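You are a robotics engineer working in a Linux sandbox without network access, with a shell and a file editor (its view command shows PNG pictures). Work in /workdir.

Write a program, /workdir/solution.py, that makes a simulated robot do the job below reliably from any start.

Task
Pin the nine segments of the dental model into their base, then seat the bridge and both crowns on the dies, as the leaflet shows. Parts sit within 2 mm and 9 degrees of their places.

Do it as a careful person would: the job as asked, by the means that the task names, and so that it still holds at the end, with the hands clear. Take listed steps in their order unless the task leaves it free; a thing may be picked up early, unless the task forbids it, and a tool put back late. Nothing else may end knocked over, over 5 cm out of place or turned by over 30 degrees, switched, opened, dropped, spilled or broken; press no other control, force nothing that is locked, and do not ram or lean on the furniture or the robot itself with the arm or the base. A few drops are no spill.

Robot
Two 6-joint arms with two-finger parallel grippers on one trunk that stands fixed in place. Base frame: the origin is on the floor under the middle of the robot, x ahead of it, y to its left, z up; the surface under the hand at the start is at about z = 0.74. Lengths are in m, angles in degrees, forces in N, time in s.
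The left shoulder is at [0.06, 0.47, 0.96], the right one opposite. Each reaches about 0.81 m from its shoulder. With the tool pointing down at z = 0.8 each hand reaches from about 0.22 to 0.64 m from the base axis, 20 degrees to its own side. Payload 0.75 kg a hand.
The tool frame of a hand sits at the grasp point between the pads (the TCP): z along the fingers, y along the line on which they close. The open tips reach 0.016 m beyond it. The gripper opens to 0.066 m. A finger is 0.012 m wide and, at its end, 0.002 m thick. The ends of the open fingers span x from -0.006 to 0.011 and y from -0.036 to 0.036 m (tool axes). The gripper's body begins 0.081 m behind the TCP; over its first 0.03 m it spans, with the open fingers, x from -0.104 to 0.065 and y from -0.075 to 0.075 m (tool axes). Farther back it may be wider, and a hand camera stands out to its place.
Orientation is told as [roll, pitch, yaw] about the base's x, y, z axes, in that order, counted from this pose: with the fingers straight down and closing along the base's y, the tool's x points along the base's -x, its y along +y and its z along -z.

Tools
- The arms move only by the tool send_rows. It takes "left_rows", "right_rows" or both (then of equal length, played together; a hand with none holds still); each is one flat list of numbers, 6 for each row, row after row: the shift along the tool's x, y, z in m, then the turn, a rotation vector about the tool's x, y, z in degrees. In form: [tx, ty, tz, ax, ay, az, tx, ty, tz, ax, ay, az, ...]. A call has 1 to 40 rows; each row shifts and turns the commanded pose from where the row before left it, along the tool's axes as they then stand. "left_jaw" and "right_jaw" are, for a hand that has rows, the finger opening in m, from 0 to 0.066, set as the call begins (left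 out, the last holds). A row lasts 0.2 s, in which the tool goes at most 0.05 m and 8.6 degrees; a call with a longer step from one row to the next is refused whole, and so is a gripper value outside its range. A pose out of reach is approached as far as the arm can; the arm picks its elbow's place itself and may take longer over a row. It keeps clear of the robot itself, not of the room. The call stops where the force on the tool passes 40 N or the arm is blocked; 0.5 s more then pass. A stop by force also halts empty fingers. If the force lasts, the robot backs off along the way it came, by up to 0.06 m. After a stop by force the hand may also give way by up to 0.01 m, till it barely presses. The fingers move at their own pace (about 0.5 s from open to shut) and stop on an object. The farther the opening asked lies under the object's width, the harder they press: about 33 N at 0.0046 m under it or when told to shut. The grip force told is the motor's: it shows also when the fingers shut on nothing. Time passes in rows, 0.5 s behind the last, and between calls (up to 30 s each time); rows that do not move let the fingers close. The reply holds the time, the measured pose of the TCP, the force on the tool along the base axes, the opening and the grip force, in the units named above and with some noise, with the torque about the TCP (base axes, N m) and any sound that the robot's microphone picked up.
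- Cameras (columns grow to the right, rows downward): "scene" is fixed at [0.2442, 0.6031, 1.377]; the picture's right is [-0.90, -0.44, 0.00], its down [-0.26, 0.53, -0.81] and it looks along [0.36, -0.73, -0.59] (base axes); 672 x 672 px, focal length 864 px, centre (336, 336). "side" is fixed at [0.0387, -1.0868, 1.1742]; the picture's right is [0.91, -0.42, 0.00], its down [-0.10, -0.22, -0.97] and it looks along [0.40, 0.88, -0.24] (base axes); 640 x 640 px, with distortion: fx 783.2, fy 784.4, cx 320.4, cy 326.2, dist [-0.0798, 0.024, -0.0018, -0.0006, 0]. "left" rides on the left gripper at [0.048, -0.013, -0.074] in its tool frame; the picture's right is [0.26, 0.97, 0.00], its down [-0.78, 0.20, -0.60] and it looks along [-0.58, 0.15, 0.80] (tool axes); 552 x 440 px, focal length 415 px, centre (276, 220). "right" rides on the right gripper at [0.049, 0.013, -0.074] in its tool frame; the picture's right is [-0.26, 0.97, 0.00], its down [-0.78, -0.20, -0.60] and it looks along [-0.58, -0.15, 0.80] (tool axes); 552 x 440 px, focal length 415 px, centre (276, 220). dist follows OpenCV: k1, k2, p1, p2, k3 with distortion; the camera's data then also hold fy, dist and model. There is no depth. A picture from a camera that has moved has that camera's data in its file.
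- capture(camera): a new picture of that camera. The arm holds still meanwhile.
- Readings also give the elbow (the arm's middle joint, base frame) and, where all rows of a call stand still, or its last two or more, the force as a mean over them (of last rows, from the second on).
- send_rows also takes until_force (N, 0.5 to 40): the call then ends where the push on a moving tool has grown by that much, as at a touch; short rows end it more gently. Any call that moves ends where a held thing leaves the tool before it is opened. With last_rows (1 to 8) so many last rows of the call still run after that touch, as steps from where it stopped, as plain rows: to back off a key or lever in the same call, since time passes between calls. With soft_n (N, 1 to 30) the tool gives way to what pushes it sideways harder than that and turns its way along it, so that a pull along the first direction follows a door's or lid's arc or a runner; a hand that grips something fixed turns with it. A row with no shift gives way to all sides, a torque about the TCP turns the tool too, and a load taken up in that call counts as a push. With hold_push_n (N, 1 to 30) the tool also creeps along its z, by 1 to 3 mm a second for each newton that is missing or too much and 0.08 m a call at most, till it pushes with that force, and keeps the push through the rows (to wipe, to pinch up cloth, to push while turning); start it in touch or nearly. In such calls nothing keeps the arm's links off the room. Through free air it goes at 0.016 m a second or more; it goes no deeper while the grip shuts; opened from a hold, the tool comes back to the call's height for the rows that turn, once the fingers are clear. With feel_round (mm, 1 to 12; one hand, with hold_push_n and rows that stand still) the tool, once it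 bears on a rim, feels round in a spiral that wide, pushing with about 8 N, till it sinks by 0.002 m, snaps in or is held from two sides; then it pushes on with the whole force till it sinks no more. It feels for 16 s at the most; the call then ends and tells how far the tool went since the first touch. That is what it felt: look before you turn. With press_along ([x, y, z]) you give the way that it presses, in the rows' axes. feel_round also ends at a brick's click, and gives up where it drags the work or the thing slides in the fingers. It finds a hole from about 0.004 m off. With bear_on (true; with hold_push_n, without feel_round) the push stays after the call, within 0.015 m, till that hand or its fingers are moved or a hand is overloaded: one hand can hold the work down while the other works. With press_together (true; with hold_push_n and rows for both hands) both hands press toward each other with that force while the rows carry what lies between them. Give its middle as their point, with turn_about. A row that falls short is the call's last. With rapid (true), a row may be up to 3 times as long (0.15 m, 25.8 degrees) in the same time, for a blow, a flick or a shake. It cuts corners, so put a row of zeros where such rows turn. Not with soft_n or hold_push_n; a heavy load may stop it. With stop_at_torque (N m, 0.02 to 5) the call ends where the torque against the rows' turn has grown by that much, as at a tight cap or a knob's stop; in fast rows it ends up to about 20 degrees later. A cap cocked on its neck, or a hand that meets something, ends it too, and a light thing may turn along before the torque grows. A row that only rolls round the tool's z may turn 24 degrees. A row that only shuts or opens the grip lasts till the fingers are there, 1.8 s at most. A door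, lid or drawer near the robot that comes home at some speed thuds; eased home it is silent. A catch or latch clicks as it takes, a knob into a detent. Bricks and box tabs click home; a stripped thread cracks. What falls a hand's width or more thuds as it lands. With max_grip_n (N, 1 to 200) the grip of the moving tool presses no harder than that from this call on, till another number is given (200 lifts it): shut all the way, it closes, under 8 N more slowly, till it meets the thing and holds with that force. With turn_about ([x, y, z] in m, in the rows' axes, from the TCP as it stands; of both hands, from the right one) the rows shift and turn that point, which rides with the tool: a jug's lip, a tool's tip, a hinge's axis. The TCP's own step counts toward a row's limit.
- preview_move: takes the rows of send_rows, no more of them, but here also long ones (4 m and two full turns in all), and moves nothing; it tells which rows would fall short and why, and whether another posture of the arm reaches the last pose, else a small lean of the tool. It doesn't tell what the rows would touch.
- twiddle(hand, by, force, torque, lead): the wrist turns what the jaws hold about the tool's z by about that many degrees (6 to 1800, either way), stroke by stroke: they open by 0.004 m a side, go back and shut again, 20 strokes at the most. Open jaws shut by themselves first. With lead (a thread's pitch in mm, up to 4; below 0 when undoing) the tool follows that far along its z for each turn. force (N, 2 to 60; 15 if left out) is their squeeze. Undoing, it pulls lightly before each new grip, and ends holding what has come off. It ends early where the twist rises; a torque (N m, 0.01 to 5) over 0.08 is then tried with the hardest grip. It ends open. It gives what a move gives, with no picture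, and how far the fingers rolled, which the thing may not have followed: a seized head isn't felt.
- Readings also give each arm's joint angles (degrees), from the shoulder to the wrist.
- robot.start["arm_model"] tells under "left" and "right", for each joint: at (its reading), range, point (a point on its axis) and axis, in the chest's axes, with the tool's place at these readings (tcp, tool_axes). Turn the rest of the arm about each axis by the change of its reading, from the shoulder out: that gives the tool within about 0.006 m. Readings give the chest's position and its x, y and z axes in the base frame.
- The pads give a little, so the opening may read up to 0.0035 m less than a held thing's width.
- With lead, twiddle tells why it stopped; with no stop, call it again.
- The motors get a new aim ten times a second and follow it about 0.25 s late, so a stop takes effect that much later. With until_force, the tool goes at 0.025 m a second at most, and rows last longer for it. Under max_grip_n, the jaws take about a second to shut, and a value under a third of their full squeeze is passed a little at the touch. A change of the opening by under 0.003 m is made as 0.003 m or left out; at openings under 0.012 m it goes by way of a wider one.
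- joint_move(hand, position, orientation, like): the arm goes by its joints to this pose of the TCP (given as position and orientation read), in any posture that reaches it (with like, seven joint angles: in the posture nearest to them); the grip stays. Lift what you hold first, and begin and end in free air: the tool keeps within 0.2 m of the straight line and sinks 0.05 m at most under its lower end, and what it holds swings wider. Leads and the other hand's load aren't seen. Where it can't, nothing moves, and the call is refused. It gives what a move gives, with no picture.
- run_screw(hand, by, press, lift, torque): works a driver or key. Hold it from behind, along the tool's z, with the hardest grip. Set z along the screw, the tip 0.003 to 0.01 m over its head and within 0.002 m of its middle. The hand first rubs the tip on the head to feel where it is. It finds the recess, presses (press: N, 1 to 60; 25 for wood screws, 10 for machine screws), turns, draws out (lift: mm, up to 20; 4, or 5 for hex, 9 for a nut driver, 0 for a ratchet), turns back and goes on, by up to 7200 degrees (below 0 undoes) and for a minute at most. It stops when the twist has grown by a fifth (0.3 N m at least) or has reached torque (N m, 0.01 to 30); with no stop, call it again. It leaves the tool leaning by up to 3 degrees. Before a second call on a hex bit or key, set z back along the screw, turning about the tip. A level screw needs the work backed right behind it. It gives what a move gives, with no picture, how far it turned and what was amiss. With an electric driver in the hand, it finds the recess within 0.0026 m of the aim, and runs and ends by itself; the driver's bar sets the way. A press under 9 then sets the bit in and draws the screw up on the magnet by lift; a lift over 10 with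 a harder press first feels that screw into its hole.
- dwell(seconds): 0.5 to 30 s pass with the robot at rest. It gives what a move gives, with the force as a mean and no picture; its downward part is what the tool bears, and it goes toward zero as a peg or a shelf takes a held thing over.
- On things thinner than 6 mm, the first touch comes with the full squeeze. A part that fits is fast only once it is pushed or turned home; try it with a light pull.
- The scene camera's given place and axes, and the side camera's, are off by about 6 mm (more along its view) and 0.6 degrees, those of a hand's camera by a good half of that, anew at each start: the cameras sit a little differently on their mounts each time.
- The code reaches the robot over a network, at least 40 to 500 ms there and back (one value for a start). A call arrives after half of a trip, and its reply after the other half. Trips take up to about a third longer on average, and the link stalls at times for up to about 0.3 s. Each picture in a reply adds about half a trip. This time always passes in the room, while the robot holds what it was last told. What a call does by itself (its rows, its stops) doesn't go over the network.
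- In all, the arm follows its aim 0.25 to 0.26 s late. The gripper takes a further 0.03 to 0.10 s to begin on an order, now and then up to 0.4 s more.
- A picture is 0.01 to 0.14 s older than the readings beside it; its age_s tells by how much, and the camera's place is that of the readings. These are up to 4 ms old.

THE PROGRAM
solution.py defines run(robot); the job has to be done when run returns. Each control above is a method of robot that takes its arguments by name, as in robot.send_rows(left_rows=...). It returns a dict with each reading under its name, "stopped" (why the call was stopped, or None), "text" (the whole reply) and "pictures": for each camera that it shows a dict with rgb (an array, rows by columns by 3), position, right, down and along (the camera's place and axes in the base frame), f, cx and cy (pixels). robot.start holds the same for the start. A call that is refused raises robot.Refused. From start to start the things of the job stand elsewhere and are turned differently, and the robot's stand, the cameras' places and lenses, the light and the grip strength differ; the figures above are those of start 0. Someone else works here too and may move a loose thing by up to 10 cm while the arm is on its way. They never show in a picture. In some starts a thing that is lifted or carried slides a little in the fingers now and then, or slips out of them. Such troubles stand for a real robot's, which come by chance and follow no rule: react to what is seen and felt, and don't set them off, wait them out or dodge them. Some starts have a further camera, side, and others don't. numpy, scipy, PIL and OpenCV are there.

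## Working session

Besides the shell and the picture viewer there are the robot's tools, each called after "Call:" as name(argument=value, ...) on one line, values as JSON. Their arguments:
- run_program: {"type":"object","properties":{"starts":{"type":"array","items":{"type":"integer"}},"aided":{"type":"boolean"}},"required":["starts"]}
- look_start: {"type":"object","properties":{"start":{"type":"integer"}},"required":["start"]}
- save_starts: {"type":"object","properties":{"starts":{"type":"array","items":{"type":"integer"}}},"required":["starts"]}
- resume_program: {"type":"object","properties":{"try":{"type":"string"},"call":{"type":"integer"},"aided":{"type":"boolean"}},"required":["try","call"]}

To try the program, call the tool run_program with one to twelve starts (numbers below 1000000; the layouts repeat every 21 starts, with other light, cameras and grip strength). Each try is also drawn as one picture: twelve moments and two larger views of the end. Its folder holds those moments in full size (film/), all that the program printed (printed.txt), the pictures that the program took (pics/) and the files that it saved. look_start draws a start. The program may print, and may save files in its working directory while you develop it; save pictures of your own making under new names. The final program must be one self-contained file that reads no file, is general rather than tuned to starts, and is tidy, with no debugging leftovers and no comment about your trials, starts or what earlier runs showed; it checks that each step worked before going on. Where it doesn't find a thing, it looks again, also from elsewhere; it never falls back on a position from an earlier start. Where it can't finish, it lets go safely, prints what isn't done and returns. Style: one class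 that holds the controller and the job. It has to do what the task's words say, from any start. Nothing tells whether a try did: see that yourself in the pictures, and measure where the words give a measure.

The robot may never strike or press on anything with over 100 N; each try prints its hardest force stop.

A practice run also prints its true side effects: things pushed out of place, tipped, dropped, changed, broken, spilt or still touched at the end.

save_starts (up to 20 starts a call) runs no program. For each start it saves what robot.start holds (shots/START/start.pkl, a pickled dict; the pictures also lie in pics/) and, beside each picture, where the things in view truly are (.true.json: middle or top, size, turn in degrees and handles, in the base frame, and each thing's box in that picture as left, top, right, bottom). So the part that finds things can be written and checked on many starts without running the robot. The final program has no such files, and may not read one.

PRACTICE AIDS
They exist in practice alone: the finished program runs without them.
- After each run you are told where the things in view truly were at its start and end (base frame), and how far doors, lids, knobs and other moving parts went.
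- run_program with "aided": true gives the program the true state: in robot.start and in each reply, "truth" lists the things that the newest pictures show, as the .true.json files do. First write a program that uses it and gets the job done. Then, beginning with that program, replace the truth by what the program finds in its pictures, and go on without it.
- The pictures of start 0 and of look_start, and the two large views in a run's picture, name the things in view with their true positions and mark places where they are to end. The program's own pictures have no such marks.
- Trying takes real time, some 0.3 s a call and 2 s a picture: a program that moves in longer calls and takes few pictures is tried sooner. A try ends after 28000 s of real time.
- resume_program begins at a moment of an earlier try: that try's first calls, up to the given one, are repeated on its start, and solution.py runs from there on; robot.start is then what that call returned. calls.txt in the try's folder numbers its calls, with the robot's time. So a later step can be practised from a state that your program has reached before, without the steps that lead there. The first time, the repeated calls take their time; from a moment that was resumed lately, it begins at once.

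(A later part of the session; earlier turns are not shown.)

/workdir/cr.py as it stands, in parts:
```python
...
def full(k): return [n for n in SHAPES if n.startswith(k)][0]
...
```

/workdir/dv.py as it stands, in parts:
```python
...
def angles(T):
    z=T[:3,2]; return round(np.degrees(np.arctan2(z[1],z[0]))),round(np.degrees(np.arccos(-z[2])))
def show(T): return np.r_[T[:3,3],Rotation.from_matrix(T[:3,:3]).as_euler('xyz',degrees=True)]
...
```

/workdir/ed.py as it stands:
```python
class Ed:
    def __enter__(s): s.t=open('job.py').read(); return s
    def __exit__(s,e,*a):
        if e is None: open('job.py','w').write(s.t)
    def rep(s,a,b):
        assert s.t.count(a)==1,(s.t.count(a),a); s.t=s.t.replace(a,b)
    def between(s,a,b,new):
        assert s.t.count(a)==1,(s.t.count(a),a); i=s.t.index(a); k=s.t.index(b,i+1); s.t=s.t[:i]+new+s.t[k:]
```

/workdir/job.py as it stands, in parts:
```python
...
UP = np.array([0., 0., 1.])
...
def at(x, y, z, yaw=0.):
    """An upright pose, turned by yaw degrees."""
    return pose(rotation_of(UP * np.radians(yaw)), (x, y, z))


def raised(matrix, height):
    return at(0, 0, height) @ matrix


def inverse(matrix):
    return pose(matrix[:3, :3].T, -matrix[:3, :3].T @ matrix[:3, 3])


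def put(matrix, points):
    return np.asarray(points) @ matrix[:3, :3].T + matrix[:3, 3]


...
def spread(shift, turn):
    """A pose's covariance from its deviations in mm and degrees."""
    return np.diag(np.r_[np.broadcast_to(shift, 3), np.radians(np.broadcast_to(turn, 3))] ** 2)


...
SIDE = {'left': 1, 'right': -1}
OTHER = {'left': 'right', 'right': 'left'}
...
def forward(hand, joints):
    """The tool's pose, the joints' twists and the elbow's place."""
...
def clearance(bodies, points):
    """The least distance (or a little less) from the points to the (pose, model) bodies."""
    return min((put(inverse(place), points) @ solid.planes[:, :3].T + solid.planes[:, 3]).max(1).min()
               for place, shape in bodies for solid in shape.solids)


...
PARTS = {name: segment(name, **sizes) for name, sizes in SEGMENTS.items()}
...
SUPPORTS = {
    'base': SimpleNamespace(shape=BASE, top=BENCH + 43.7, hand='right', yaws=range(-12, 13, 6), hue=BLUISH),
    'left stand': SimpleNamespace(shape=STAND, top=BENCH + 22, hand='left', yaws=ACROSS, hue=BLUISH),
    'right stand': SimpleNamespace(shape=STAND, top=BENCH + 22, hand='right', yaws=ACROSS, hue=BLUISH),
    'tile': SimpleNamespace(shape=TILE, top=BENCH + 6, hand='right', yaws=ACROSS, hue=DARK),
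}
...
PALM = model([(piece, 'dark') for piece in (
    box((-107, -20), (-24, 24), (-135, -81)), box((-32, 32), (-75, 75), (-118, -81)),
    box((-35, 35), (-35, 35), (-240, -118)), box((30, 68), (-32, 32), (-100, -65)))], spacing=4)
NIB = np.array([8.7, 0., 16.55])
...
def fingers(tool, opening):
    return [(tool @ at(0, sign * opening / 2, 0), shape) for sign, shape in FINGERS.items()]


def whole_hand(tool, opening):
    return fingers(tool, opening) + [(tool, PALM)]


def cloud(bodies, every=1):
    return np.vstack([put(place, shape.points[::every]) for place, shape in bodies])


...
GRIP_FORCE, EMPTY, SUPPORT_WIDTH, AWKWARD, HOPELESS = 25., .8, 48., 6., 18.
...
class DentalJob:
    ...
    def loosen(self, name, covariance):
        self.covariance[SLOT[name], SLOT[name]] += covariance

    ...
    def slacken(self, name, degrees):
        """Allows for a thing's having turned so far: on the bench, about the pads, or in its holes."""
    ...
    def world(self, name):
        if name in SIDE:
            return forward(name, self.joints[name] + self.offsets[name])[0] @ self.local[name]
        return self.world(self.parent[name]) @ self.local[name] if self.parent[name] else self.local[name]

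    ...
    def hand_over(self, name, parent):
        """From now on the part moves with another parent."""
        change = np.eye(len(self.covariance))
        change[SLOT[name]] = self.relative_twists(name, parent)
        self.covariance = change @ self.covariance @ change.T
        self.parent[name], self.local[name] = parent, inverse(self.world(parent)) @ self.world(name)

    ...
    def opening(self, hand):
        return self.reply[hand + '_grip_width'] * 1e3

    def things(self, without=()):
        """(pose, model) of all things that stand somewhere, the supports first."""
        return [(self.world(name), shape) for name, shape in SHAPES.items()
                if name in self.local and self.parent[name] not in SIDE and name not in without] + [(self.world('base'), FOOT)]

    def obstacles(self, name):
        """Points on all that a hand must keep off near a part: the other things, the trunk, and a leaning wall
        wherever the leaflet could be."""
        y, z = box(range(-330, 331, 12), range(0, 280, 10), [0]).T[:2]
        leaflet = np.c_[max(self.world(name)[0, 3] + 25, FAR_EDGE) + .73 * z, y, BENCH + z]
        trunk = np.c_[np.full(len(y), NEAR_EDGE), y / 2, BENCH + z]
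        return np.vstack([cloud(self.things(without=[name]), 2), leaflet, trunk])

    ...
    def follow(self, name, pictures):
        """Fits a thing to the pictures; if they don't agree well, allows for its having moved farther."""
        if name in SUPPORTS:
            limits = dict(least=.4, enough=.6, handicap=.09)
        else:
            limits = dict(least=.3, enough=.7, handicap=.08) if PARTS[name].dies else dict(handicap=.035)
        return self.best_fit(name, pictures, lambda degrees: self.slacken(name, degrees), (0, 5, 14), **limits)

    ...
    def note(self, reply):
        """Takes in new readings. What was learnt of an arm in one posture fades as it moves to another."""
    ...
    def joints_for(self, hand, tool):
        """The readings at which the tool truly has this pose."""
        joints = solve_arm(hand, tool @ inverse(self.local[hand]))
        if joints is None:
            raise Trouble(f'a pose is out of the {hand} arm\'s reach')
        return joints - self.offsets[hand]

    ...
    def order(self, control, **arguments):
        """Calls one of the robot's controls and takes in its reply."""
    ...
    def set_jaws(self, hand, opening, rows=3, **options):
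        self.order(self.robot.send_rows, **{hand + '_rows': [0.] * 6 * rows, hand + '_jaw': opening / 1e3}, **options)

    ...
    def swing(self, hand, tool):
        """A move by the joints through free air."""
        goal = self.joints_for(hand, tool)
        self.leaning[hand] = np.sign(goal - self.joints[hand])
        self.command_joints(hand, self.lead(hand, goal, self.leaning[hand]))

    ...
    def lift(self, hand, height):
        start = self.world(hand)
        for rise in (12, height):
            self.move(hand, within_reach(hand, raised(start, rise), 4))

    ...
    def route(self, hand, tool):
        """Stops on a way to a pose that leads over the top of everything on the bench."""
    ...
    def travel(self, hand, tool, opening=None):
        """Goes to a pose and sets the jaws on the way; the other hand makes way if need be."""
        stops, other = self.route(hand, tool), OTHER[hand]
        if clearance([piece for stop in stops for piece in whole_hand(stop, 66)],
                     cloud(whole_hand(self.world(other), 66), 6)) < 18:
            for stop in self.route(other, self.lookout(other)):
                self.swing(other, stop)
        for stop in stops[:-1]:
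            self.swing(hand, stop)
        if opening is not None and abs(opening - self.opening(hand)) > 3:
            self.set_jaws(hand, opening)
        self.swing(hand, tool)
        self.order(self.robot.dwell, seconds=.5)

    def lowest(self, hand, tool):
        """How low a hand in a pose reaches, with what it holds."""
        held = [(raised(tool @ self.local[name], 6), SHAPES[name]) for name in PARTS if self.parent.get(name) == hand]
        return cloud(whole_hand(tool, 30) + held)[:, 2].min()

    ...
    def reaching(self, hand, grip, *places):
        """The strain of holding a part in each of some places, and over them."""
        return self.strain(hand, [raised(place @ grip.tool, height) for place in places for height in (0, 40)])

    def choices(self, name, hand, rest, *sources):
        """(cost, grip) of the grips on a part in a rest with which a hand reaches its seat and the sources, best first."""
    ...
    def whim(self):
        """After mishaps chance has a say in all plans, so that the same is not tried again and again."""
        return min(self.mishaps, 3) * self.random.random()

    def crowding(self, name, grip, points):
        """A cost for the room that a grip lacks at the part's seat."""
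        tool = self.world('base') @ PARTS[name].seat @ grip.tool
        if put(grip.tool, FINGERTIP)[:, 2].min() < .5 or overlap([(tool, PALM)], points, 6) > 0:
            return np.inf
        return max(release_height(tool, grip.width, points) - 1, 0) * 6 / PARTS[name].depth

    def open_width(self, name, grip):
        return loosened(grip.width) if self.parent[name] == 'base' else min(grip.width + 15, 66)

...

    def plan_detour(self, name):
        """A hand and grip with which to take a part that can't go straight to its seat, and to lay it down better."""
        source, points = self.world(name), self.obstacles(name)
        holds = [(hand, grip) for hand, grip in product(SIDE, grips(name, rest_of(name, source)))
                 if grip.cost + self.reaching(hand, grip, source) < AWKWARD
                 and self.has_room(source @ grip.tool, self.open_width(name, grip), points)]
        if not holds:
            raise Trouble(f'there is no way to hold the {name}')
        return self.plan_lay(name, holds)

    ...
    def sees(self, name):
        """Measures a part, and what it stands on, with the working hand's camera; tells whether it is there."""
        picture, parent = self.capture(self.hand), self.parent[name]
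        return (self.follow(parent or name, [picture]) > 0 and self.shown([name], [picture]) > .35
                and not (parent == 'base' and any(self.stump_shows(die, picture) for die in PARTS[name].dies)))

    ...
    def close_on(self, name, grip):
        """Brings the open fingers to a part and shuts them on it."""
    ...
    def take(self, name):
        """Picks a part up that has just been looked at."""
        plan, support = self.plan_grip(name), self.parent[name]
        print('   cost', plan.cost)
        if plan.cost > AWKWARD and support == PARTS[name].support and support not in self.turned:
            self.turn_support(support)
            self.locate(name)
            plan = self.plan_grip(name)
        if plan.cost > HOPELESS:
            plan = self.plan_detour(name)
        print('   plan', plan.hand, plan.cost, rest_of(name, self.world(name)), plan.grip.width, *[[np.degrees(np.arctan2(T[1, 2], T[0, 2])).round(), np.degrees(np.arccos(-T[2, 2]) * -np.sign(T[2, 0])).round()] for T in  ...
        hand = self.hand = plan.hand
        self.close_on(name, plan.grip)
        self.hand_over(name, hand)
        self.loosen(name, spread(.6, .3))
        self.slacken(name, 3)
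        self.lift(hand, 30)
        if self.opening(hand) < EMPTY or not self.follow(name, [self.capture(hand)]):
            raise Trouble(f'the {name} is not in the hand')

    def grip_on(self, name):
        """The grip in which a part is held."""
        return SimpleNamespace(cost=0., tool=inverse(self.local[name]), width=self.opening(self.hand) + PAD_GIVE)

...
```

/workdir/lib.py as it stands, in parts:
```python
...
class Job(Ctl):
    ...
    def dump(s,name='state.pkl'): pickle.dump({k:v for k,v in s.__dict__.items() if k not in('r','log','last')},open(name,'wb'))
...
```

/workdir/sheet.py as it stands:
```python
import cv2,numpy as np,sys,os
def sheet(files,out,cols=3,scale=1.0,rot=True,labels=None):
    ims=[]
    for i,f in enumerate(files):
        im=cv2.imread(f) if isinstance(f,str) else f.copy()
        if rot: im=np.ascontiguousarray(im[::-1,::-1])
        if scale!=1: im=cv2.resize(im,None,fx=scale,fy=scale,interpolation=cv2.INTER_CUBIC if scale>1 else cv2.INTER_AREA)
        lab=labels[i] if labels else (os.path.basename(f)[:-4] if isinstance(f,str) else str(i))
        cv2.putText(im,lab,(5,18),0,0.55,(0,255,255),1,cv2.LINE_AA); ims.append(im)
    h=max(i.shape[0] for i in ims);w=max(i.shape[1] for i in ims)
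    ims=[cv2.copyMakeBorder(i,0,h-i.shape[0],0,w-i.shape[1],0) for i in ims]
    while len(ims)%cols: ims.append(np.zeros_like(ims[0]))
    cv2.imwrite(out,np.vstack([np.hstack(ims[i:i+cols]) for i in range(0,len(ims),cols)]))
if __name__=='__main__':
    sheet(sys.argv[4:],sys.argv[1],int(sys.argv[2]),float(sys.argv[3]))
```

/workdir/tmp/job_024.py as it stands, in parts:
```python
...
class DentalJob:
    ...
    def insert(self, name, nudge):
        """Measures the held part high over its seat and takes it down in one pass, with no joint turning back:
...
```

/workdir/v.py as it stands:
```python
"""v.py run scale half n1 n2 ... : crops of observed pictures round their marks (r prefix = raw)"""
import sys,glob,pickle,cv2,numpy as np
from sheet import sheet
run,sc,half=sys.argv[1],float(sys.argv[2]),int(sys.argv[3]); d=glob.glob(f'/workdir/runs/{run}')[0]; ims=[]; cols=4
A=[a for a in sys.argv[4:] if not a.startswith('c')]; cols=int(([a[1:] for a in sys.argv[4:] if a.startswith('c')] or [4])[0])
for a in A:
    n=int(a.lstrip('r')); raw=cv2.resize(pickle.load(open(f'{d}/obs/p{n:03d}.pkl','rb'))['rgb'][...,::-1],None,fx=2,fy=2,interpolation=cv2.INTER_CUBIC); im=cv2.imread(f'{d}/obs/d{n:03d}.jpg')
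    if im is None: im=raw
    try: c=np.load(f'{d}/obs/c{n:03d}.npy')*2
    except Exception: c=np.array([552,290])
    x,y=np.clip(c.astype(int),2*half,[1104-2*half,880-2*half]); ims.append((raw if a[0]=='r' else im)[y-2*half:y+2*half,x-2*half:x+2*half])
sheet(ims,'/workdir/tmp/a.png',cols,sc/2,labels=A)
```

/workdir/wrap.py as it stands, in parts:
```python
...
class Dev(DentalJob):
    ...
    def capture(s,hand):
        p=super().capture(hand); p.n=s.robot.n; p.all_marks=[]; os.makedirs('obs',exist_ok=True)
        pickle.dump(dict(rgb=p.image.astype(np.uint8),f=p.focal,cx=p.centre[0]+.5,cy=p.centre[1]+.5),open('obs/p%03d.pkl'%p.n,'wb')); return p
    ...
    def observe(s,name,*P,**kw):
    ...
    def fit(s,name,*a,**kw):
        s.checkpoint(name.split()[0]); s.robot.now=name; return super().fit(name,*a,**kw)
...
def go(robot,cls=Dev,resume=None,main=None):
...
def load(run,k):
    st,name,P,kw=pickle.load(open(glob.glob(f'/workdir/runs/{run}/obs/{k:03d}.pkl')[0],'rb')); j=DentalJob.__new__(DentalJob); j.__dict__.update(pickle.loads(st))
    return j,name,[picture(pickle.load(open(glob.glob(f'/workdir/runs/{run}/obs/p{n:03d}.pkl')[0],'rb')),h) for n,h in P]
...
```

```bash
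cd /workdir; grep -v "^    m[0-9]\|^  o[0-9]\|^  File\|^    [a-z~^]" runs/044_start14/full.txt | cut -c1-220 | head -70
```

```text
== green call 725 t 886.4
   shown green 0.00/87
   shown green 0.00/87
   shown green 0.01/64
  ## searching green die 748
   odd [520. 182. 745.] 0.44578734
   tried c828 90 16s [(np.int64(2), np.float64(42.1)), (np.int64(2), np.float64(41.7)), (np.int64(2), np.float64(35.9)), (np.int64(3), np.float64(12.3))] [529. 187. 747.] true (array([525., 187., 747.]), 130.0)
   tried c832 12 2s [(np.int64(2), np.float64(43.5)), (np.int64(2), np.float64(43.2)), (np.int64(3), np.float64(22.5)), (np.int64(3), np.float64(21.8))] [530. 188. 747.] true (array([525., 187., 747.]), 130.0)
   cost inf
   plan left 16.291277863319873 2 12.809190688861117 [np.float64(42.0), np.float64(17.0)] [np.float64(94.0), np.float64(110.0)]
   shown green 0.86/169
   shown green 0.92/167
   shown green 0.90/166
   grip miss [-0.27  0.58 -0.1 ]
   width 11.700000000000001 12.809190688861117 0
  ## laying green die 853
   lay 14.713327071304896 2 [330.    60.   746.61] 20.743091364114253
   tried c873 90 20s [(np.int64(2), np.float64(42.1)), (np.int64(2), np.float64(42.0)), (np.int64(0), np.float64(-1.9)), (np.int64(1), np.float64(-2.1))] [333.  61. 747.] true (array([332.,  63., 747.]), -20.0)
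   tried c877 12 2s [(np.int64(2), np.float64(34.0)), (np.int64(2), np.float64(33.9)), (np.int64(5), np.float64(7.6)), (np.int64(3), np.float64(7.5))] [333.  59. 747.] true (array([332.,  63., 747.]), -20.0)
   cost inf
   plan right 15.99178480619641 2 13.013463375908657 [np.float64(96.0), np.float64(8.0)] [np.float64(94.0), np.float64(-90.0)]
   shown green 0.88/168
   shown green 0.87/176
Trying again: a pose is out of the right arm's reach.
   tried c901 90 17s [(np.int64(2), np.float64(30.2)), (np.int64(2), np.float64(23.6)), (np.int64(0), np.float64(-3.9)), (np.int64(0), np.float64(-4.2))] [332.  61. 747.] true (array([332.,  63., 747.]), -20.0)
   tried c906 12 2s [(np.int64(2), np.float64(27.5)), (np.int64(2), np.float64(26.9)), (np.int64(5), np.float64(3.3)), (np.int64(5), np.float64(-2.9))] [332.  59. 747.] true (array([332.,  63., 747.]), -20.0)
   cost 17.062423086099717
   plan right 17.062423086099717 2 12.609692285864323 [np.float64(86.0), np.float64(46.0)] [np.float64(81.0), np.float64(-50.0)]
   shown green 0.79/150
   shown green 0.81/147
   shown green 0.91/147
   grip miss [-0.14 -1.07  0.6 ]
   width 11.700000000000001 12.609692285864323 0
   at seat [-3.86  2.48 33.04] [-1.43  2.19 -1.01]
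   aim 4.0 [1.82 0.55] [1.75 1.78] height 2.4
   aim 3.0325545022820295 [ 0.89 -0.39] [0.84 0.84] height 4.6
   at seat [-0.14 -0.51 11.37] [-0.53  2.   -2.55]
   aim 0.0 [-0.04  1.37] [1.37 1.44] height 1.4
Trying again: a pose is out of the right arm's reach.
  ## laying green die 959
   lay 15.090898042883595 2 [ 420.   -420.    746.61] 43.5021389708717
   tried c981 90 20s [(np.int64(2), np.float64(48.1)), (np.int64(2), np.float64(46.6)), (np.int64(2), np.float64(45.3)), (np.int64(5), np.float64(14.7))] [ 426. -419.  747.] true (array([ 425., -418.,  747.]), -35.0)
   tried c985 12 2s [(np.int64(2), np.float64(43.0)), (np.int64(2), np.float64(43.0)), (np.int64(5), np.float64(8.9)), (np.int64(1), np.float64(2.6))] [ 426. -419.  747.] true (array([ 425., -418.,  747.]), -35.0)
   cost 13.738596967241323
   plan right 13.738596967241323 2 10.645346008251325 [np.float64(87.0), np.float64(47.0)] [np.float64(65.0), np.float64(-50.0)]
   shown green 0.85/151
   shown green 0.83/161
   shown green 0.78/159
   grip miss [-0.64  0.16 -0.02]
   width 0.0 10.645346008251325 0
Trying again: the green die is not where it was.
   tried c1021 90 19s [(np.int64(2), np.float64(44.6)), (np.int64(2), np.float64(44.3)), (np.int64(2), np.float64(42.4)), (np.int64(5), np.float64(15.5))] [ 420. -405.  747.] true (array([ 419., -403.,  747.]), 4.0)
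   tried c1024 12 2s [(np.int64(2), np.float64(48.3)), (np.int64(2), np.float64(48.3)), (np.int64(5), np.float64(16.5)), (np.int64(3), np.float64(9.6))] [ 421. -405.  747.] true (array([ 419., -403.,  747.]), 4.0)
   cost 16.200172280192117
   plan right 16.200172280192117 2 10.645346008251325 [np.float64(126.0), np.float64(50.0)] [np.float64(65.0), np.float64(-50.0)]
   shown green 0.86/153
   shown green 0.87/156
   shown green 0.86/159
   grip miss [-0.71 -0.61 -0.3 ]
   shown green 0.87/159
   grip miss [ 0.55 -0.18 -0.07]
   width 0.0 10.645346008251325 0
Trying again: the green die is not where it was.
   tried c1062 90 20s [(np.int64(2), np.float64(39.7)), (np.int64(2), np.float64(38.9)), (np.int64(2), np.float64(34.8)), (np.int64(3), np.float64(19.1))] [ 410. -396.  747.] true (array([ 406., -395.,  747.]), 65.0)
   tried c1066 12 2s [(np.int64(2), np.float64(56.4)), (np.int64(2), np.float64(55.5)), (np.int64(3), np.float64(16.2)), (np.int64(0), np.float64(7.0))] [ 410. -395.  747.] true (array([ 406., -395.,  747.]), 65.0)
   cost 19.808719922264963
   plan right 12.424906263474679 2 21.45012761812626 [np.float64(-130.0), np.float64(50.0)] [np.float64(47.0), np.float64(-79.0)]
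   shown green 0.81/192
   shown green 0.74/191
   shown green 0.73/191
```

```bash
cd /workdir; grep -v "^    m[0-9]\|^  o[0-9]\|^  File\|^    [a-z~^]\|shown\|tried" runs/044_start14/full.txt | sed 's/np.float64//g' | cut -c1-160 | tail -n +42 | head -50; ls runs/044_start14/obs | grep "^d" | tr '\n' ' '
```

```text
Trying again: a move was refused (it found no way there; nothing moved).
  ## laying green die 1106
   lay 7.534384088011221 1 [ 390.  -300.   746.4] -38.29574107662946
   cost 7.687343970326454
   plan right 7.687343970326454 1 9.733879151252797 [(86.0), (47.0)] [(1.0), (-42.0)]
   grip miss [-0.79 -0.39 -0.18]
   width 0.0 9.733879151252797 0
   grip miss [  0.69 -11.45  -0.59]
   grip miss [-0.42  0.37  0.45]
   width 0.0 9.733879151252797 0
   grip miss [ 3.2  -9.43 -0.16]
   grip miss [-0.7   0.71 -0.51]
   width 4.8999999999999995 9.733879151252797 0
  ## laying green die 1175
   lay 6.187065782019366 1 [ 390.  -420.   746.4] 49.237608746322095
  !! 1183 joint_move {'stopped': 'stopped (right hand): the held thing left the tool; the commanded pose is now the measured one', 'stopped (right hand)': 'the 
Trying again: a move was stopped (stopped (right hand): the held thing left the tool; the commanded pose is now the measured one).
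  ## searching green die 1209
   odd [ 368. -452.  745.] 0.373854
   cost inf
   plan right 14.037832367861393 0 9.851350802664626 [(61.0), (-35.0)] [(-172.0), (55.0)]
   grip miss [-0.44 -1.95 -0.43]
   grip miss [-0.01 -0.48  0.35]
   width 0.0 9.851350802664626 0
   grip miss [ -5.94 -11.04  -0.58]
   grip miss [1.38 1.53 0.55]
   grip miss [ 0.18  1.13 -0.23]
   width 12.6 9.851350802664626 0
   grip miss [ 1.81 -0.44  0.12]
   grip miss [ 0.28 -0.02  0.34]
   width 0.0 9.851350802664626 0
Trying again: the fingers get no hold on the green die.
   cost inf
   plan right 16.688072841629914 0 9.851350802664626 [(61.0), (-35.0)] [(-172.0), (55.0)]
   grip miss [ 0.79  0.21 -0.72]
   grip miss [-0.25 -0.07  0.02]
   width 0.0 9.851350802664626 0
Trying again: the green die is not where it was.
   cost inf
   plan right 14.30424095307975 0 9.851350802664626 [(3.0), (-35.0)] [(-172.0), (55.0)]
Trying again: a pose is out of the right arm's reach.
Traceback (most recent call last):
job.Trouble: the green die could not be fitted
d1003.jpg d1010.jpg d1024.jpg d1032.jpg d1035.jpg d1039.jpg d1044.jpg d1051.jpg d1066.jpg d1075.jpg d1080.jpg d1094.jpg d1098.jpg d1106.jpg d1127.jpg d1135.jpg d1138.jpg d1144.jpg d1151.jpg d1159.jpg d1166.jpg d1171.jpg d1175.jpg d1189.jpg d1195.jpg d1200.jpg d1209.jpg d1291.jpg d1298.jpg d1301.jpg d1307.jpg d1312.jpg d1319.jpg d1324.jpg d1329.jpg d1336.jpg d1341.jpg d1356.jpg d1363.jpg d1366.jpg d1372.jpg d1377.jpg d1384.jpg d1398.jpg d1408.jpg d731.jpg d737.jpg d743.jpg d748.jpg d832.jpg d840.jpg d843.jpg d849.jpg d853.jpg d877.jpg d886.jpg d889.jpg d906.jpg d916.jpg d919.jpg d925.jpg d929.jpg d941.jpg d942.jpg d954.jpg d955.jpg d959.jpg d985.jpg d994.jpg d997.jpg 
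```

```bash
cd /workdir; python v.py 044_start14 1.6 90 r849 r853 r925 r929 r941 r942 r954 r955 r1003 r1044 r1094 r1098 r1144 r1171 r1175 r1312
```

```text
(no output)
```

View /workdir/tmp/a.png

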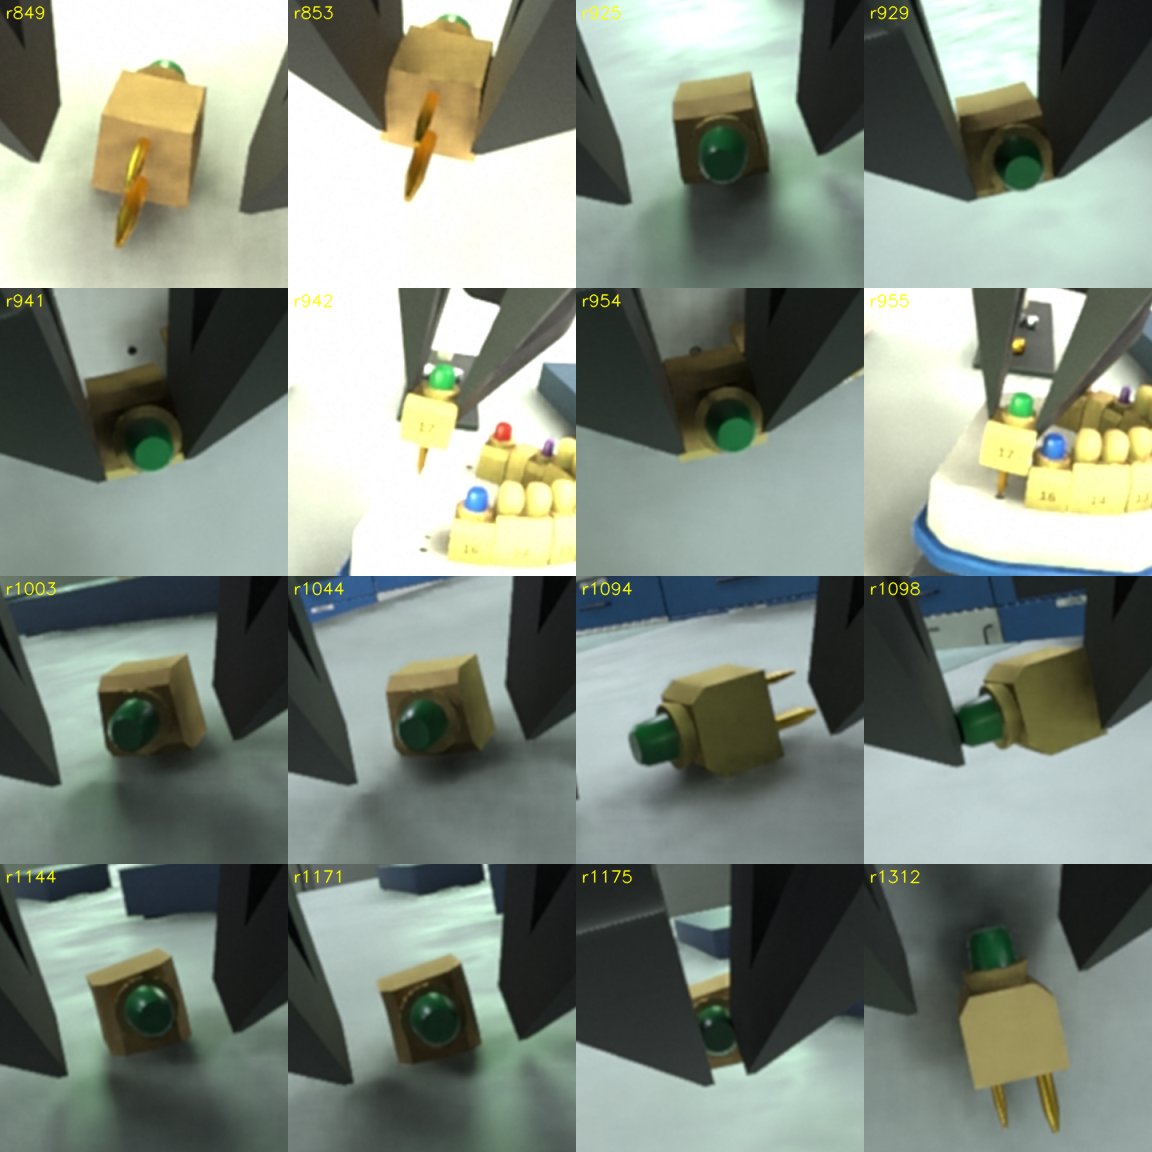

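```bash
cd /workdir; head -3 runs/044_start14/calls.txt; tail -2 runs/044_start14/calls.txt; grep -n "c853\|c954\|c889" runs/044_start14/full.txt; python - <<'E'
from wrap import *
C=pickle.load(open('runs/044_start14/calls.pkl','rb'))
for n,k,kw,r in C:
    if n in (885,888,939,946,950,952,953,956,957) and 'right_joint angles' in r: print(n,k,r['right_joint angles'],np.round(kw.get('like',0),0))
    if 1098<n<1104: print(n,k,kw)
E
```

```text
1 1.5 s send_rows
2 2.8 s joint_move
3 4.1 s dwell
1406 2023.6 s dwell
1407 2023.9 s capture
39:  o18 c853l green 0.81/101 [ 0.4 -0.3  0.5] [-1.3  0.6  0.6] 0.2s
55:  o21 c889r green 0.87/176 [ 0.3 -0.4 -0.4] [-0.6 -0.1  0.1] 0.1s
97:  o34 c954r base 0.73/113 [ 0.7  0.1 -0.1] [0.1 0.5 0.3] 0.3s
98:  o35 c954r+955l green 0.51/179 [-0.2 -1.9 -1. ] [-6.   0.9 -1.5] 0.2s
99:  o36 c954r+955l green 0.87/173 [-0.3 -1.6 -0.5] [-0.7  1.6 -2.4] 0.3s
885 dwell [61.3, 60.5, 0.0, 46.0, 4.5, 67.6, -13.1] 0
888 joint_move [62.1, 68.8, 0.0, 31.6, 1.8, 78.4, -11.2] [ 62.  68.   0.  31.   2.  78. -11.]
939 joint_move [31.7, 60.8, 0.0, 46.4, 50.3, 52.7, 89.5] [32. 60.  0. 45. 51. 52. 89.]
946 joint_move [31.8, 65.3, 0.0, 40.9, 48.6, 55.7, 92.3] [32. 64.  0. 40. 48. 56. 93.]
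950 joint_move [31.8, 64.5, 0.0, 41.9, 48.8, 55.4, 91.6] [32. 64.  0. 41. 49. 55. 92.]
952 joint_move [31.4, 66.1, 0.0, 37.0, 47.8, 59.5, 94.8] [31. 63.  0. 37. 48. 59. 94.]
953 joint_move [31.8, 64.7, 0.0, 42.0, 48.7, 55.4, 91.7] [32. 62.  0. 43. 49. 55. 91.]
956 dwell [31.8, 64.4, 0.0, 42.6, 48.9, 55.2, 91.4] 0
957 joint_move [31.8, 62.9, 0.0, 43.4, 48.8, 55.7, 91.8] [32. 60.  0. 43. 48. 56. 93.]
1099 joint_move {'hand': 'right', 'position': [0.4207, -0.3914, 0.8607], 'orientation': [-0.2, -48.8, -127.8], 'like': [23.470730799060746, 40.159017123549326, 0.0, 81.67633572683337, -21.537922311768106, 102.3564132265937, 155.31801884512856]}
1100 joint_move {'hand': 'right', 'position': [0.4305, -0.3703, 0.8648], 'orientation': [-26.9, -38.7, -57.2], 'like': [32.098363527928576, 32.77188743772708, 0.0, 93.13394337375424, -34.284024581628834, 87.28917587693847, 111.04645603648511]}
1101 joint_move {'hand': 'right', 'position': [0.4365, -0.3333, 0.8669], 'orientation': [-42.6, -19.4, 5.3], 'like': [40.22023230552373, 26.299070806242508, 0.0, 104.69188079184661, -47.04831327572449, 71.69583813936605, 67.35775372517757]}
1102 joint_move {'hand': 'right', 'position': [0.422, -0.2792, 0.8699], 'orientation': [-46.0, 7.4, 62.3], 'like': [48.35786885032715, 19.535631056411905, 0.0, 116.3297406000694, -59.920031929928285, 56.304761147548575, 23.64007491464613]}
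1103 joint_move {'hand': 'right', 'position': [0.3745, -0.2222, 0.8665], 'orientation': [-32.1, 33.5, 125.5], 'like': [56.43491568878399, 12.650298376174923, 0.0, 127.97387380737818, -72.79306682869527, 40.95876158325703, -20.20195242158235]}
```

```bash
cd /workdir; grep -n "solve_arm\|JOINT_RANGE" job.py | cut -c1-150; python - <<'E'
from wrap import *
j,name,P=load('044_start14',36); print({h:np.degrees(o) for h,o in j.offsets.items()})
j,name,P=load('044_start14',18); j.observe(name,*P)
t=time.time(); pts=j.obstacles(name)
A=j.grip_on(name); print(show(A.tool),A.width)
for hb in ('right',):
    opts=[(c+j.crowding(name,g,pts),g) for c,g in j.choices(name,hb,None)[:60]]; opts.sort(key=lambda o:o[0])
    for c,g in opts[:12]:
        mine=whole_hand(A.tool,A.width)
        room=[min(clearance([b],cloud([a],2)) for z in (0,8,20) for a in aa for b in sel(whole_hand(raised(g.tool,z),g.width+w))) for w in (0,12) for aa,sel in ((mine[:2],lambda x:x[:2]),(mine,lambda x:x[2:]))]
        print(round(c,1),angles(g.tool),round(g.width,1),np.round(room,1))
print(time.time()-t)
E
```

```text
91:JOINT_RANGE = np.radians([[-170, 170], [-100, 69.5], [4, 175], [-170, 170], [3, 124], [-170, 170]])
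127:def solve_arm(hand, tool):
140:    return joints if np.all((joints > JOINT_RANGE[:, 0]) & (joints < JOINT_RANGE[:, 1])) else None
942:        joints = solve_arm(hand, tool @ inverse(self.local[hand]))
957:        surprise = solve_arm(hand, self.command[hand]) - joints - rows @ self.trail[hand]
1085:            joints = solve_arm(hand, tool) if reach_left(hand, tool) > 3 else None
{'left': array([ 1.26,  0.26, -0.  , -2.86, -1.43, -4.26]), 'right': array([-0.08, -0.15,  0.06,  0.67, -0.77,  2.75])}
[  0.28  13.7    2.81   1.25  71.47 -89.29] 13.3
1.9 (-145, 40) 6.4 [ 7.6 12.   5.7 12. ]
1.9 (-135, 40) 6.4 [ 6.8 10.3  5.6 10.3]
1.9 (-140, 40) 6.4 [7.3 9.4 5.5 9.4]
1.9 (-150, 40) 6.4 [ 7.9 14.7  6.3 14.7]
2.0 (-130, 40) 6.4 [ 6.7 11.6  5.7 11.6]
2.0 (-145, 35) 6.4 [ 7.6 15.5  5.8 15.5]
2.0 (-135, 35) 6.4 [ 7.  15.3  5.4 15.3]
2.0 (-140, 35) 6.4 [ 7.5 17.9  5.6 17.9]
2.0 (-125, 40) 6.4 [6.5 9.6 5.7 9.6]
2.0 (-155, 40) 6.3 [ 8.4 21.2  7.1 21.2]
2.1 (-150, 35) 6.4 [ 8.  17.9  6.6 17.9]
2.1 (-130, 35) 6.4 [ 6.8 14.4  5.4 14.4]
1.6081953048706055
```

```bash
cd /workdir; python - <<'E'
from ed import *
with Ed() as e:
    e.rep('''    def plan_detour(self, name):''','''    def takers(self, name, hand):
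        """(cost, grip) of a hand's best grips for setting a part that is handed to it upright."""
        points = self.obstacles(name)
        options = [(cost + self.crowding(name, grip, points), grip) for cost, grip in self.choices(name, hand, None)[:150]
                   if cost < HOPELESS]
        return sorted(options, key=lambda option: option[0])

    def plan_pass(self, name, hand, grip, takers):
        """A grip by which the other hand can take a part over, and a place in the air at which it does so."""
        giver, best = cloud(whole_hand(grip.tool, grip.width + 6), 3), SimpleNamespace(cost=np.inf)
        for cost, taker in takers:
            if cost >= best.cost:
                break
            rooms = [clearance(bodies, giver) for bodies in (fingers(taker.tool, taker.width + 8), [(taker.tool, PALM)])]
            cost += 12 / max(rooms[0] - 1, 1e-3) + 40 / max(rooms[1] - 8, 1e-3)
            if cost < min(best.cost, HOPELESS):
                best = SimpleNamespace(cost=cost, grip=taker)
        if best.cost < np.inf:
            places = [at(*spot) for spot in product((340, 400), (-90, 0, 90), (930, 1000), range(0, 360, 15))]
            strains = [self.reaching(hand, grip, place) + self.reaching(OTHER[hand], best.grip, place) + self.whim() / 3
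                       for place in places]
            best.place, best.cost = places[np.argmin(strains)], best.cost + min(strains)
        return best

    def plan_detour(self, name):''')
    e.rep('''        if clearance([piece for stop in stops for piece in whole_hand(stop, 66)],
                     cloud(whole_hand(self.world(other), 66), 6)) < 18:''','''        if not self.held_by(other) and clearance([piece for stop in stops for piece in whole_hand(stop, 66)],
                                                 cloud(whole_hand(self.world(other), 66), 6)) < 18:''')
    e.rep('''    def things(self, without=()):''','''    def held_by(self, hand):
        return [name for name in PARTS if self.parent.get(name) == hand]

    def things(self, without=()):''')
    e.rep('''SHAPES[name]) for name in PARTS if self.parent.get(name) == hand]''','''SHAPES[name]) for name in self.held_by(hand)]''')
    e.rep('''        return (self.follow(parent or name, [picture]) > 0 and''','''        return (self.follow(parent if parent in SUPPORTS else name, [picture]) > 0 and''')
    e.rep('''        hand = self.hand = plan.hand
        self.close_on(name, plan.grip)
        self.hand_over(name, hand)
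        self.loosen(name, spread(.6, .3))
        self.slacken(name, 3)
        self.lift(hand, 30)
        if''','''        self.grasp(name, plan.hand, plan.grip)

    def grasp(self, name, hand, grip):
        """Shuts a hand on a part and lifts it off what carries it; if that is the other hand, it lets go."""
        self.hand, carrier = hand, self.parent[name]
        self.close_on(name, grip)
        self.hand_over(name, hand)
        self.loosen(name, spread(.6, .3))
        self.slacken(name, 3)
        if carrier in SIDE:
            self.set_jaws(carrier, self.opening(carrier) + 12)
        self.lift(hand, 30)
        if carrier in SIDE:
            self.swing(carrier, self.world(carrier) @ at(0, 0, -60))
        if''')
    e.rep('''    def grip_on(self, name):''','''    def pass_over(self, name, plan):
        """Holds a part upright in the air for the other hand to take."""
        hand, other = self.hand, OTHER[self.hand]
        self.travel(other, raised(plan.place @ plan.grip.tool, 70), self.open_width(name, plan.grip))
        for stop in self.route(hand, plan.place @ inverse(self.local[name])):
            self.swing(hand, stop)
        self.order(self.robot.dwell, seconds=.5)
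        self.slacken(name, 3)
        self.observe(name, self.capture(hand), self.capture(other))
        self.grasp(name, other, plan.grip)

    def grip_on(self, name):''')
E
cat > solution.py <<'E'
import sys; sys.path.insert(0,'/workdir')
from wrap import *
def run(robot):
    j0,name,P=load('044_start14',18); j0.observe(name,*P); pickle.dump({k:v for k,v in j0.__dict__.items()},open('/workdir/tmp/ck.pkl','wb'))
    def main(j):
        j.k=0; j.robot.now=name
        t=time.process_time(); plan=j.plan_pass(name,j.hand,j.grip_on(name),j.takers(name,OTHER[j.hand])); print(plan.cost,show(plan.place),angles(plan.grip.tool),time.process_time()-t)
        print([np.degrees(j.joints_for(h,plan.place@T)) for h,T in ((j.hand,j.grip_on(name).tool),(OTHER[j.hand],plan.grip.tool))])
        j.pass_over(name,plan); print('passed'); j.fit(name); print('ok')
    go(robot,Dev,('/workdir/tmp/ck.pkl',853),main)
E
sed -n 850,856p runs/044_start14/calls.txt
```

```text
850 1068.8 s send_rows
851 1069.8 s joint_move
852 1070.9 s joint_move
853 1071.2 s capture
854 1078.0 s joint_move
855 1079.5 s joint_move
856 1081.1 s joint_move
```

Call:
resume_program(try="044_start14", call=853, aided=true)

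```text
start 14: the program ran to its end; ended at 1102 s after 21 calls; force stops 0; side effects: dm green is still touched; picture: runs/045_start14/film.png
truly, at the start (base frame, m): front teeth segment middle [0.433, 0.151, 0.768], turned -85.0 degrees; canine segment middle [0.434, 0.105, 0.768], turned -85.0 degrees; premolar segment middle [0.452, -0.143, 0.768], turned -63.0 degrees; blue die middle [0.502, -0.24, 0.767], turned -63.0 degrees; green die middle [0.437, 0.07, 0.767], turned -85.0 degrees; purple die middle [0.468, -0.175, 0.767], turned -63.0 degrees; bare ridge segment middle [0.518, -0.27, 0.763], turned -63.0 degrees; red die middle [0.425, 0.2, 0.767], turned -85.0 degrees; back molar segment middle [0.485, -0.207, 0.767], turned -63.0 degrees; gold crown middle [0.596, -0.201, 0.75], turned -78.0 degrees; white crown middle [0.614, -0.289, 0.75], turned -78.0 degrees; silver bridge middle [0.606, -0.244, 0.75], turned 12.0 degrees; die stand middle [0.431, 0.135, 0.751], turned -85.0 degrees; die stand middle [0.485, -0.206, 0.751], turned -63.0 degrees; mixing tile middle [0.605, -0.245, 0.743], turned -78.0 degrees; leaflet middle [0.768, 0.02, 0.873], turned -86.0 degrees
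truly, at the end (base frame, m): front teeth segment middle [0.517, -0.033, 0.79], turned -75.0 degrees; canine segment middle [0.523, -0.015, 0.79], turned -143.0 degrees; premolar segment middle [0.533, -0.009, 0.79], turned -160.0 degrees; blue die middle [0.546, -0.005, 0.789], turned -168.0 degrees; green die middle [0.338, -0.09, 0.932], turned -31.0 degrees; purple die middle [0.53, -0.05, 0.789], turned -27.0 degrees; bare ridge segment middle [0.537, -0.053, 0.786], turned -19.0 degrees; red die middle [0.546, -0.056, 0.789], turned -12.0 degrees; back molar segment middle [0.484, -0.207, 0.767], turned -63.0 degrees; gold crown middle [0.596, -0.201, 0.75], turned -78.0 degrees; white crown middle [0.614, -0.289, 0.75], turned -78.0 degrees; silver bridge middle [0.606, -0.244, 0.75], turned 12.0 degrees; die stand middle [0.484, -0.207, 0.751], turned -63.0 degrees; die stand middle [0.43, 0.136, 0.751], turned -85.0 degrees; mixing tile middle [0.605, -0.245, 0.743], turned -78.0 degrees; leaflet middle [0.768, 0.02, 0.873], turned -86.0 degrees
job.Trouble: a move was refused (it found no way there; nothing moved) cpu 5
```

```bash
cd /workdir; cat > f.sh <<'E'
#!/bin/bash
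# f.sh run_dir [from] [count]: log without moves and observes
grep -v "^    m[0-9]\|^  o[0-9]\|^  File\|^    [a-z~^]\|^  *[~^]\|   shown" runs/$1/full.txt | sed -E 's/np.(float|int)64//g; s/([0-9]\.[0-9][0-9])[0-9]+/\1/g; s/ +/ /g' | cut -c1-190 | tail -n +${2:-1} | head -n ${3:-70}
E
chmod +x f.sh; ./f.sh 045_start14
```

```text
7.57 [340. -90. 930. 0. 0. -30.] (-170, 45) 3.40
[array([ 43.97, 63.44, 60.89, 116.47, 90.25, -123.05]), array([ 38.27, 39.51, 59.8 , 37.77, 105.49, -122.61])]
Traceback (most recent call last):
job.Trouble: a move was refused (it found no way there; nothing moved)
```

```bash
cd /workdir; grep -n "line" runs/045_start14/full.txt | cut -c1-100; grep "^  o\|^    m" runs/045_start14/full.txt; ls runs/045_start14/film
```

```text
7:  File "/workdir/wrap.py", line 67, in go
10:  File "solution.py", line 9, in main
13:  File "/workdir/job.py", line 1467, in pass_over
16:  File "/workdir/job.py", line 1446, in grasp
19:  File "/workdir/job.py", line 1406, in close_on
22:  File "/workdir/job.py", line 1027, in stroke
25:  File "/workdir/wrap.py", line 37, in move
28:  File "/workdir/job.py", line 1001, in move
31:  File "/workdir/wrap.py", line 54, in command_joints
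34:  File "/workdir/job.py", line 986, in command_joints
39:  File "/workdir/job.py", line 974, in order
  o1 c869l+870r green 0.68/101 [ 0.1  0.2 -0.3] [ 1.7  0.3 -0.5] 0.2s
  o2 c873r green 0.86/90 [ 2.5 -0.7  0.2] [-0.8 -0.5 -0.5] 0.2s
00_885s.png
01_885s.png
02_932s.png
03_932s.png
04_932s.png
05_982s.png
06_982s.png
07_1047s.png
08_1047s.png
09_1047s.png
10_1102s.png
11_1102s.png
```

View /workdir/runs/045_start14/film.png

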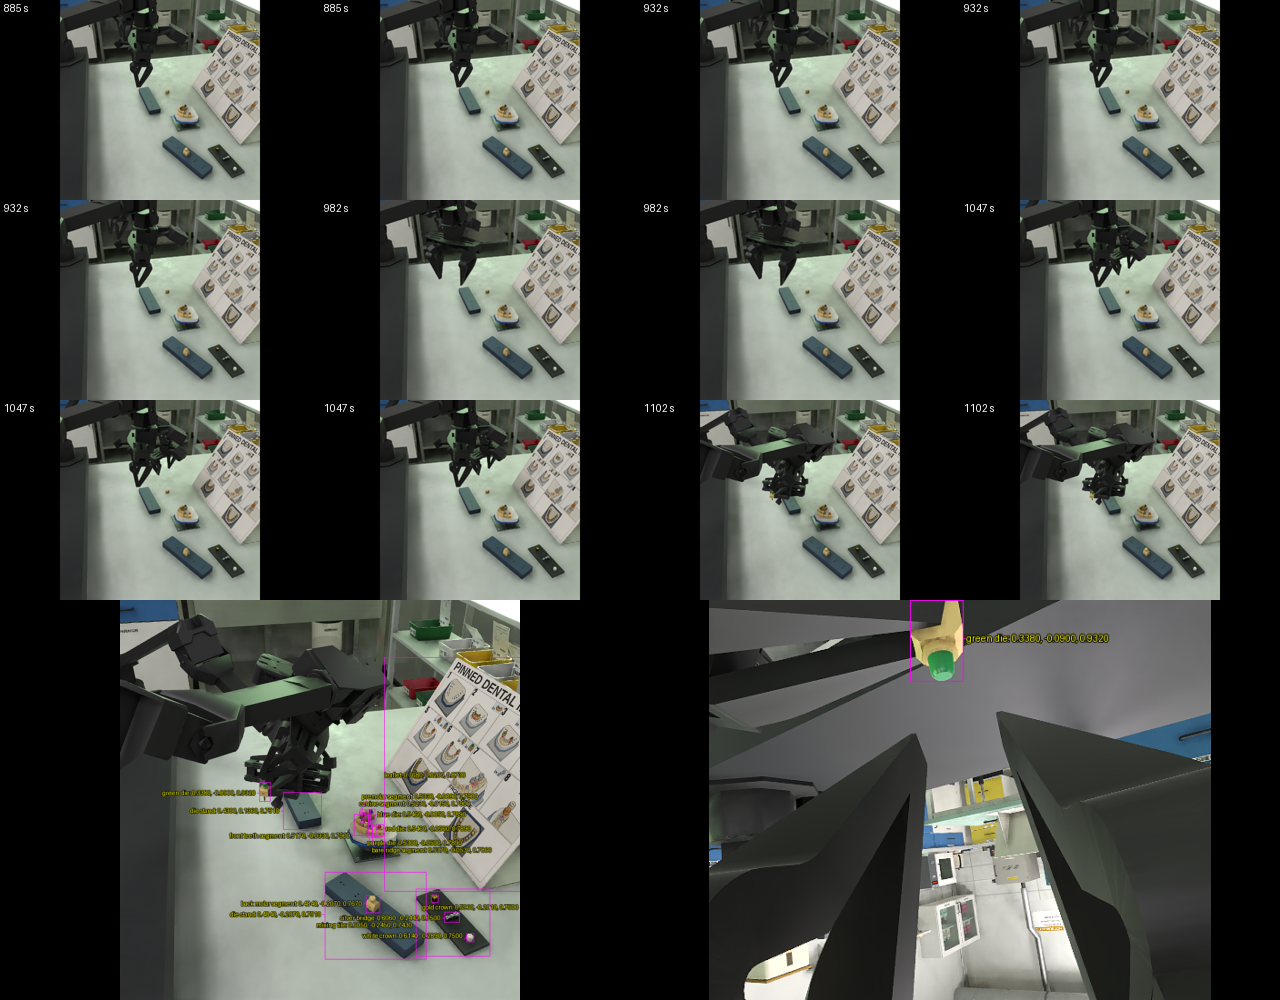

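```bash
cd /workdir; cat > solution.py <<'E'
import sys; sys.path.insert(0,'/workdir')
from wrap import *
def run(robot):
    name='green die'
    def main(j):
        j.k=0; j.robot.now=name
        def rooms():
            H=[whole_hand(forward(h,j.joints[h])[0],j.opening(h)) for h in SIDE]; T=[whole_hand(j.world(h),j.opening(h)) for h in SIDE]
            return [np.round([clearance(a[i],cloud(b[k])) for i,k in product((slice(0,2),slice(2,3)),repeat=2)],1) for a,b in (H,T)]
        print(rooms())
        d=(j.world('right')[:3,:3].T@-UP)*.003
        print(j.robot.preview_move(right_rows=[*d,0,0,0]*8)['text'][:600])
        for i in range(4):
            r=j.robot.send_rows(right_rows=[*d,0,0,0]); j.note(r); print(r['stopped'],put(inverse(j.world(name)),put(j.world('right'),NIB)),rooms(),r['text'][:150])
    go(robot,Dev,('/workdir/runs/045_start14/ck_end.pkl',873),main)
E
tail -3 runs/045_start14/calls.txt
```

```text
871 1100.0 s joint_move
872 1101.3 s dwell
873 1101.6 s capture
```

Call:
resume_program(try="045_start14", call=873, aided=true)

```text
start 14: the program ran to its end; ended at 1106 s after 5 calls; force stops 0; side effects: dm green is still touched; picture: runs/046_start14/film.png
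truly, at the start (base frame, m): front teeth segment middle [0.433, 0.151, 0.768], turned -85.0 degrees; canine segment middle [0.434, 0.105, 0.768], turned -85.0 degrees; premolar segment middle [0.452, -0.143, 0.768], turned -63.0 degrees; blue die middle [0.502, -0.24, 0.767], turned -63.0 degrees; green die middle [0.437, 0.07, 0.767], turned -85.0 degrees; purple die middle [0.468, -0.175, 0.767], turned -63.0 degrees; bare ridge segment middle [0.518, -0.27, 0.763], turned -63.0 degrees; red die middle [0.425, 0.2, 0.767], turned -85.0 degrees; back molar segment middle [0.485, -0.207, 0.767], turned -63.0 degrees; gold crown middle [0.596, -0.201, 0.75], turned -78.0 degrees; white crown middle [0.614, -0.289, 0.75], turned -78.0 degrees; silver bridge middle [0.606, -0.244, 0.75], turned 12.0 degrees; die stand middle [0.431, 0.135, 0.751], turned -85.0 degrees; die stand middle [0.485, -0.206, 0.751], turned -63.0 degrees; mixing tile middle [0.605, -0.245, 0.743], turned -78.0 degrees; leaflet middle [0.768, 0.02, 0.873], turned -86.0 degrees
truly, at the end (base frame, m): front teeth segment middle [0.517, -0.033, 0.79], turned -75.0 degrees; canine segment middle [0.523, -0.015, 0.79], turned -143.0 degrees; premolar segment middle [0.533, -0.009, 0.79], turned -160.0 degrees; blue die middle [0.546, -0.005, 0.789], turned -168.0 degrees; green die middle [0.335, -0.094, 0.932], turned -31.0 degrees; purple die middle [0.53, -0.05, 0.789], turned -27.0 degrees; bare ridge segment middle [0.537, -0.053, 0.786], turned -19.0 degrees; red die middle [0.546, -0.056, 0.789], turned -12.0 degrees; back molar segment middle [0.484, -0.207, 0.767], turned -63.0 degrees; gold crown middle [0.596, -0.201, 0.75], turned -78.0 degrees; white crown middle [0.614,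 -0.289, 0.75], turned -78.0 degrees; silver bridge middle [0.606, -0.244, 0.75], turned 12.0 degrees; die stand middle [0.484, -0.207, 0.751], turned -63.0 degrees; die stand middle [0.43, 0.136, 0.751], turned -85.0 degrees; mixing tile middle [0.605, -0.245, 0.743], turned -78.0 degrees; leaflet middle [0.768, 0.02, 0.873], turned -86.0 degrees
left_moment: [0.04, 0.02 cpu 1
```

```bash
cd /workdir; cat runs/046_start14/full.txt | cut -c1-700
```

```text
[array([ 9. , 48.1, 76.2, 60.1]), array([22.7, 54.1, 61.3, 43.3])]
every row is in reach
None [-0.89  1.77 33.11] [array([ 8.6, 47.3, 75.5, 58.6]), array([23.2, 55.3, 59.6, 42.6])] t: 1103.1
left_position: [0.3621, -0.0701, 0.9441]
left_orientation: [-170.8, -68.1, 51.0]
left_wrist_force: [-2.2, 3.5, 2.3]
left_moment: [0.08, 0.03
None [-0.49  1.84 32.37] [array([ 7.9, 47.5, 75.1, 58.3]), array([22.5, 54.9, 59.3, 42.8])] t: 1104.1
left_position: [0.362, -0.0702, 0.9441]
left_orientation: [-170.9, -68.1, 51.0]
left_wrist_force: [-2.2, 2.2, 2.0]
left_moment: [0.09, 0.04,
None [-0.27  2.09 30.97] [array([ 6.6, 47.4, 74.2, 57.8]), array([21. , 53.6, 58.7, 42.9])] t: 1105.2
left_position: [0.3619, -0.0702, 0.9441]
left_orientation: [-170.9, -68.1, 51.0]
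left_wrist_force: [-2.1, 2.7, 2.1]
left_moment: [0.11, -0.0
None [-0.03  2.46 29.23] [array([ 5.3, 47.4, 73.3, 57.1]), array([19.3, 52.3, 58.1, 43.1])] t: 1106.2
left_position: [0.3618, -0.0703, 0.9441]
left_orientation: [-170.9, -68.1, 51.1]
left_wrist_force: [-2.0, 2.2, 1.3]
left_moment: [0.04, 0.02
```

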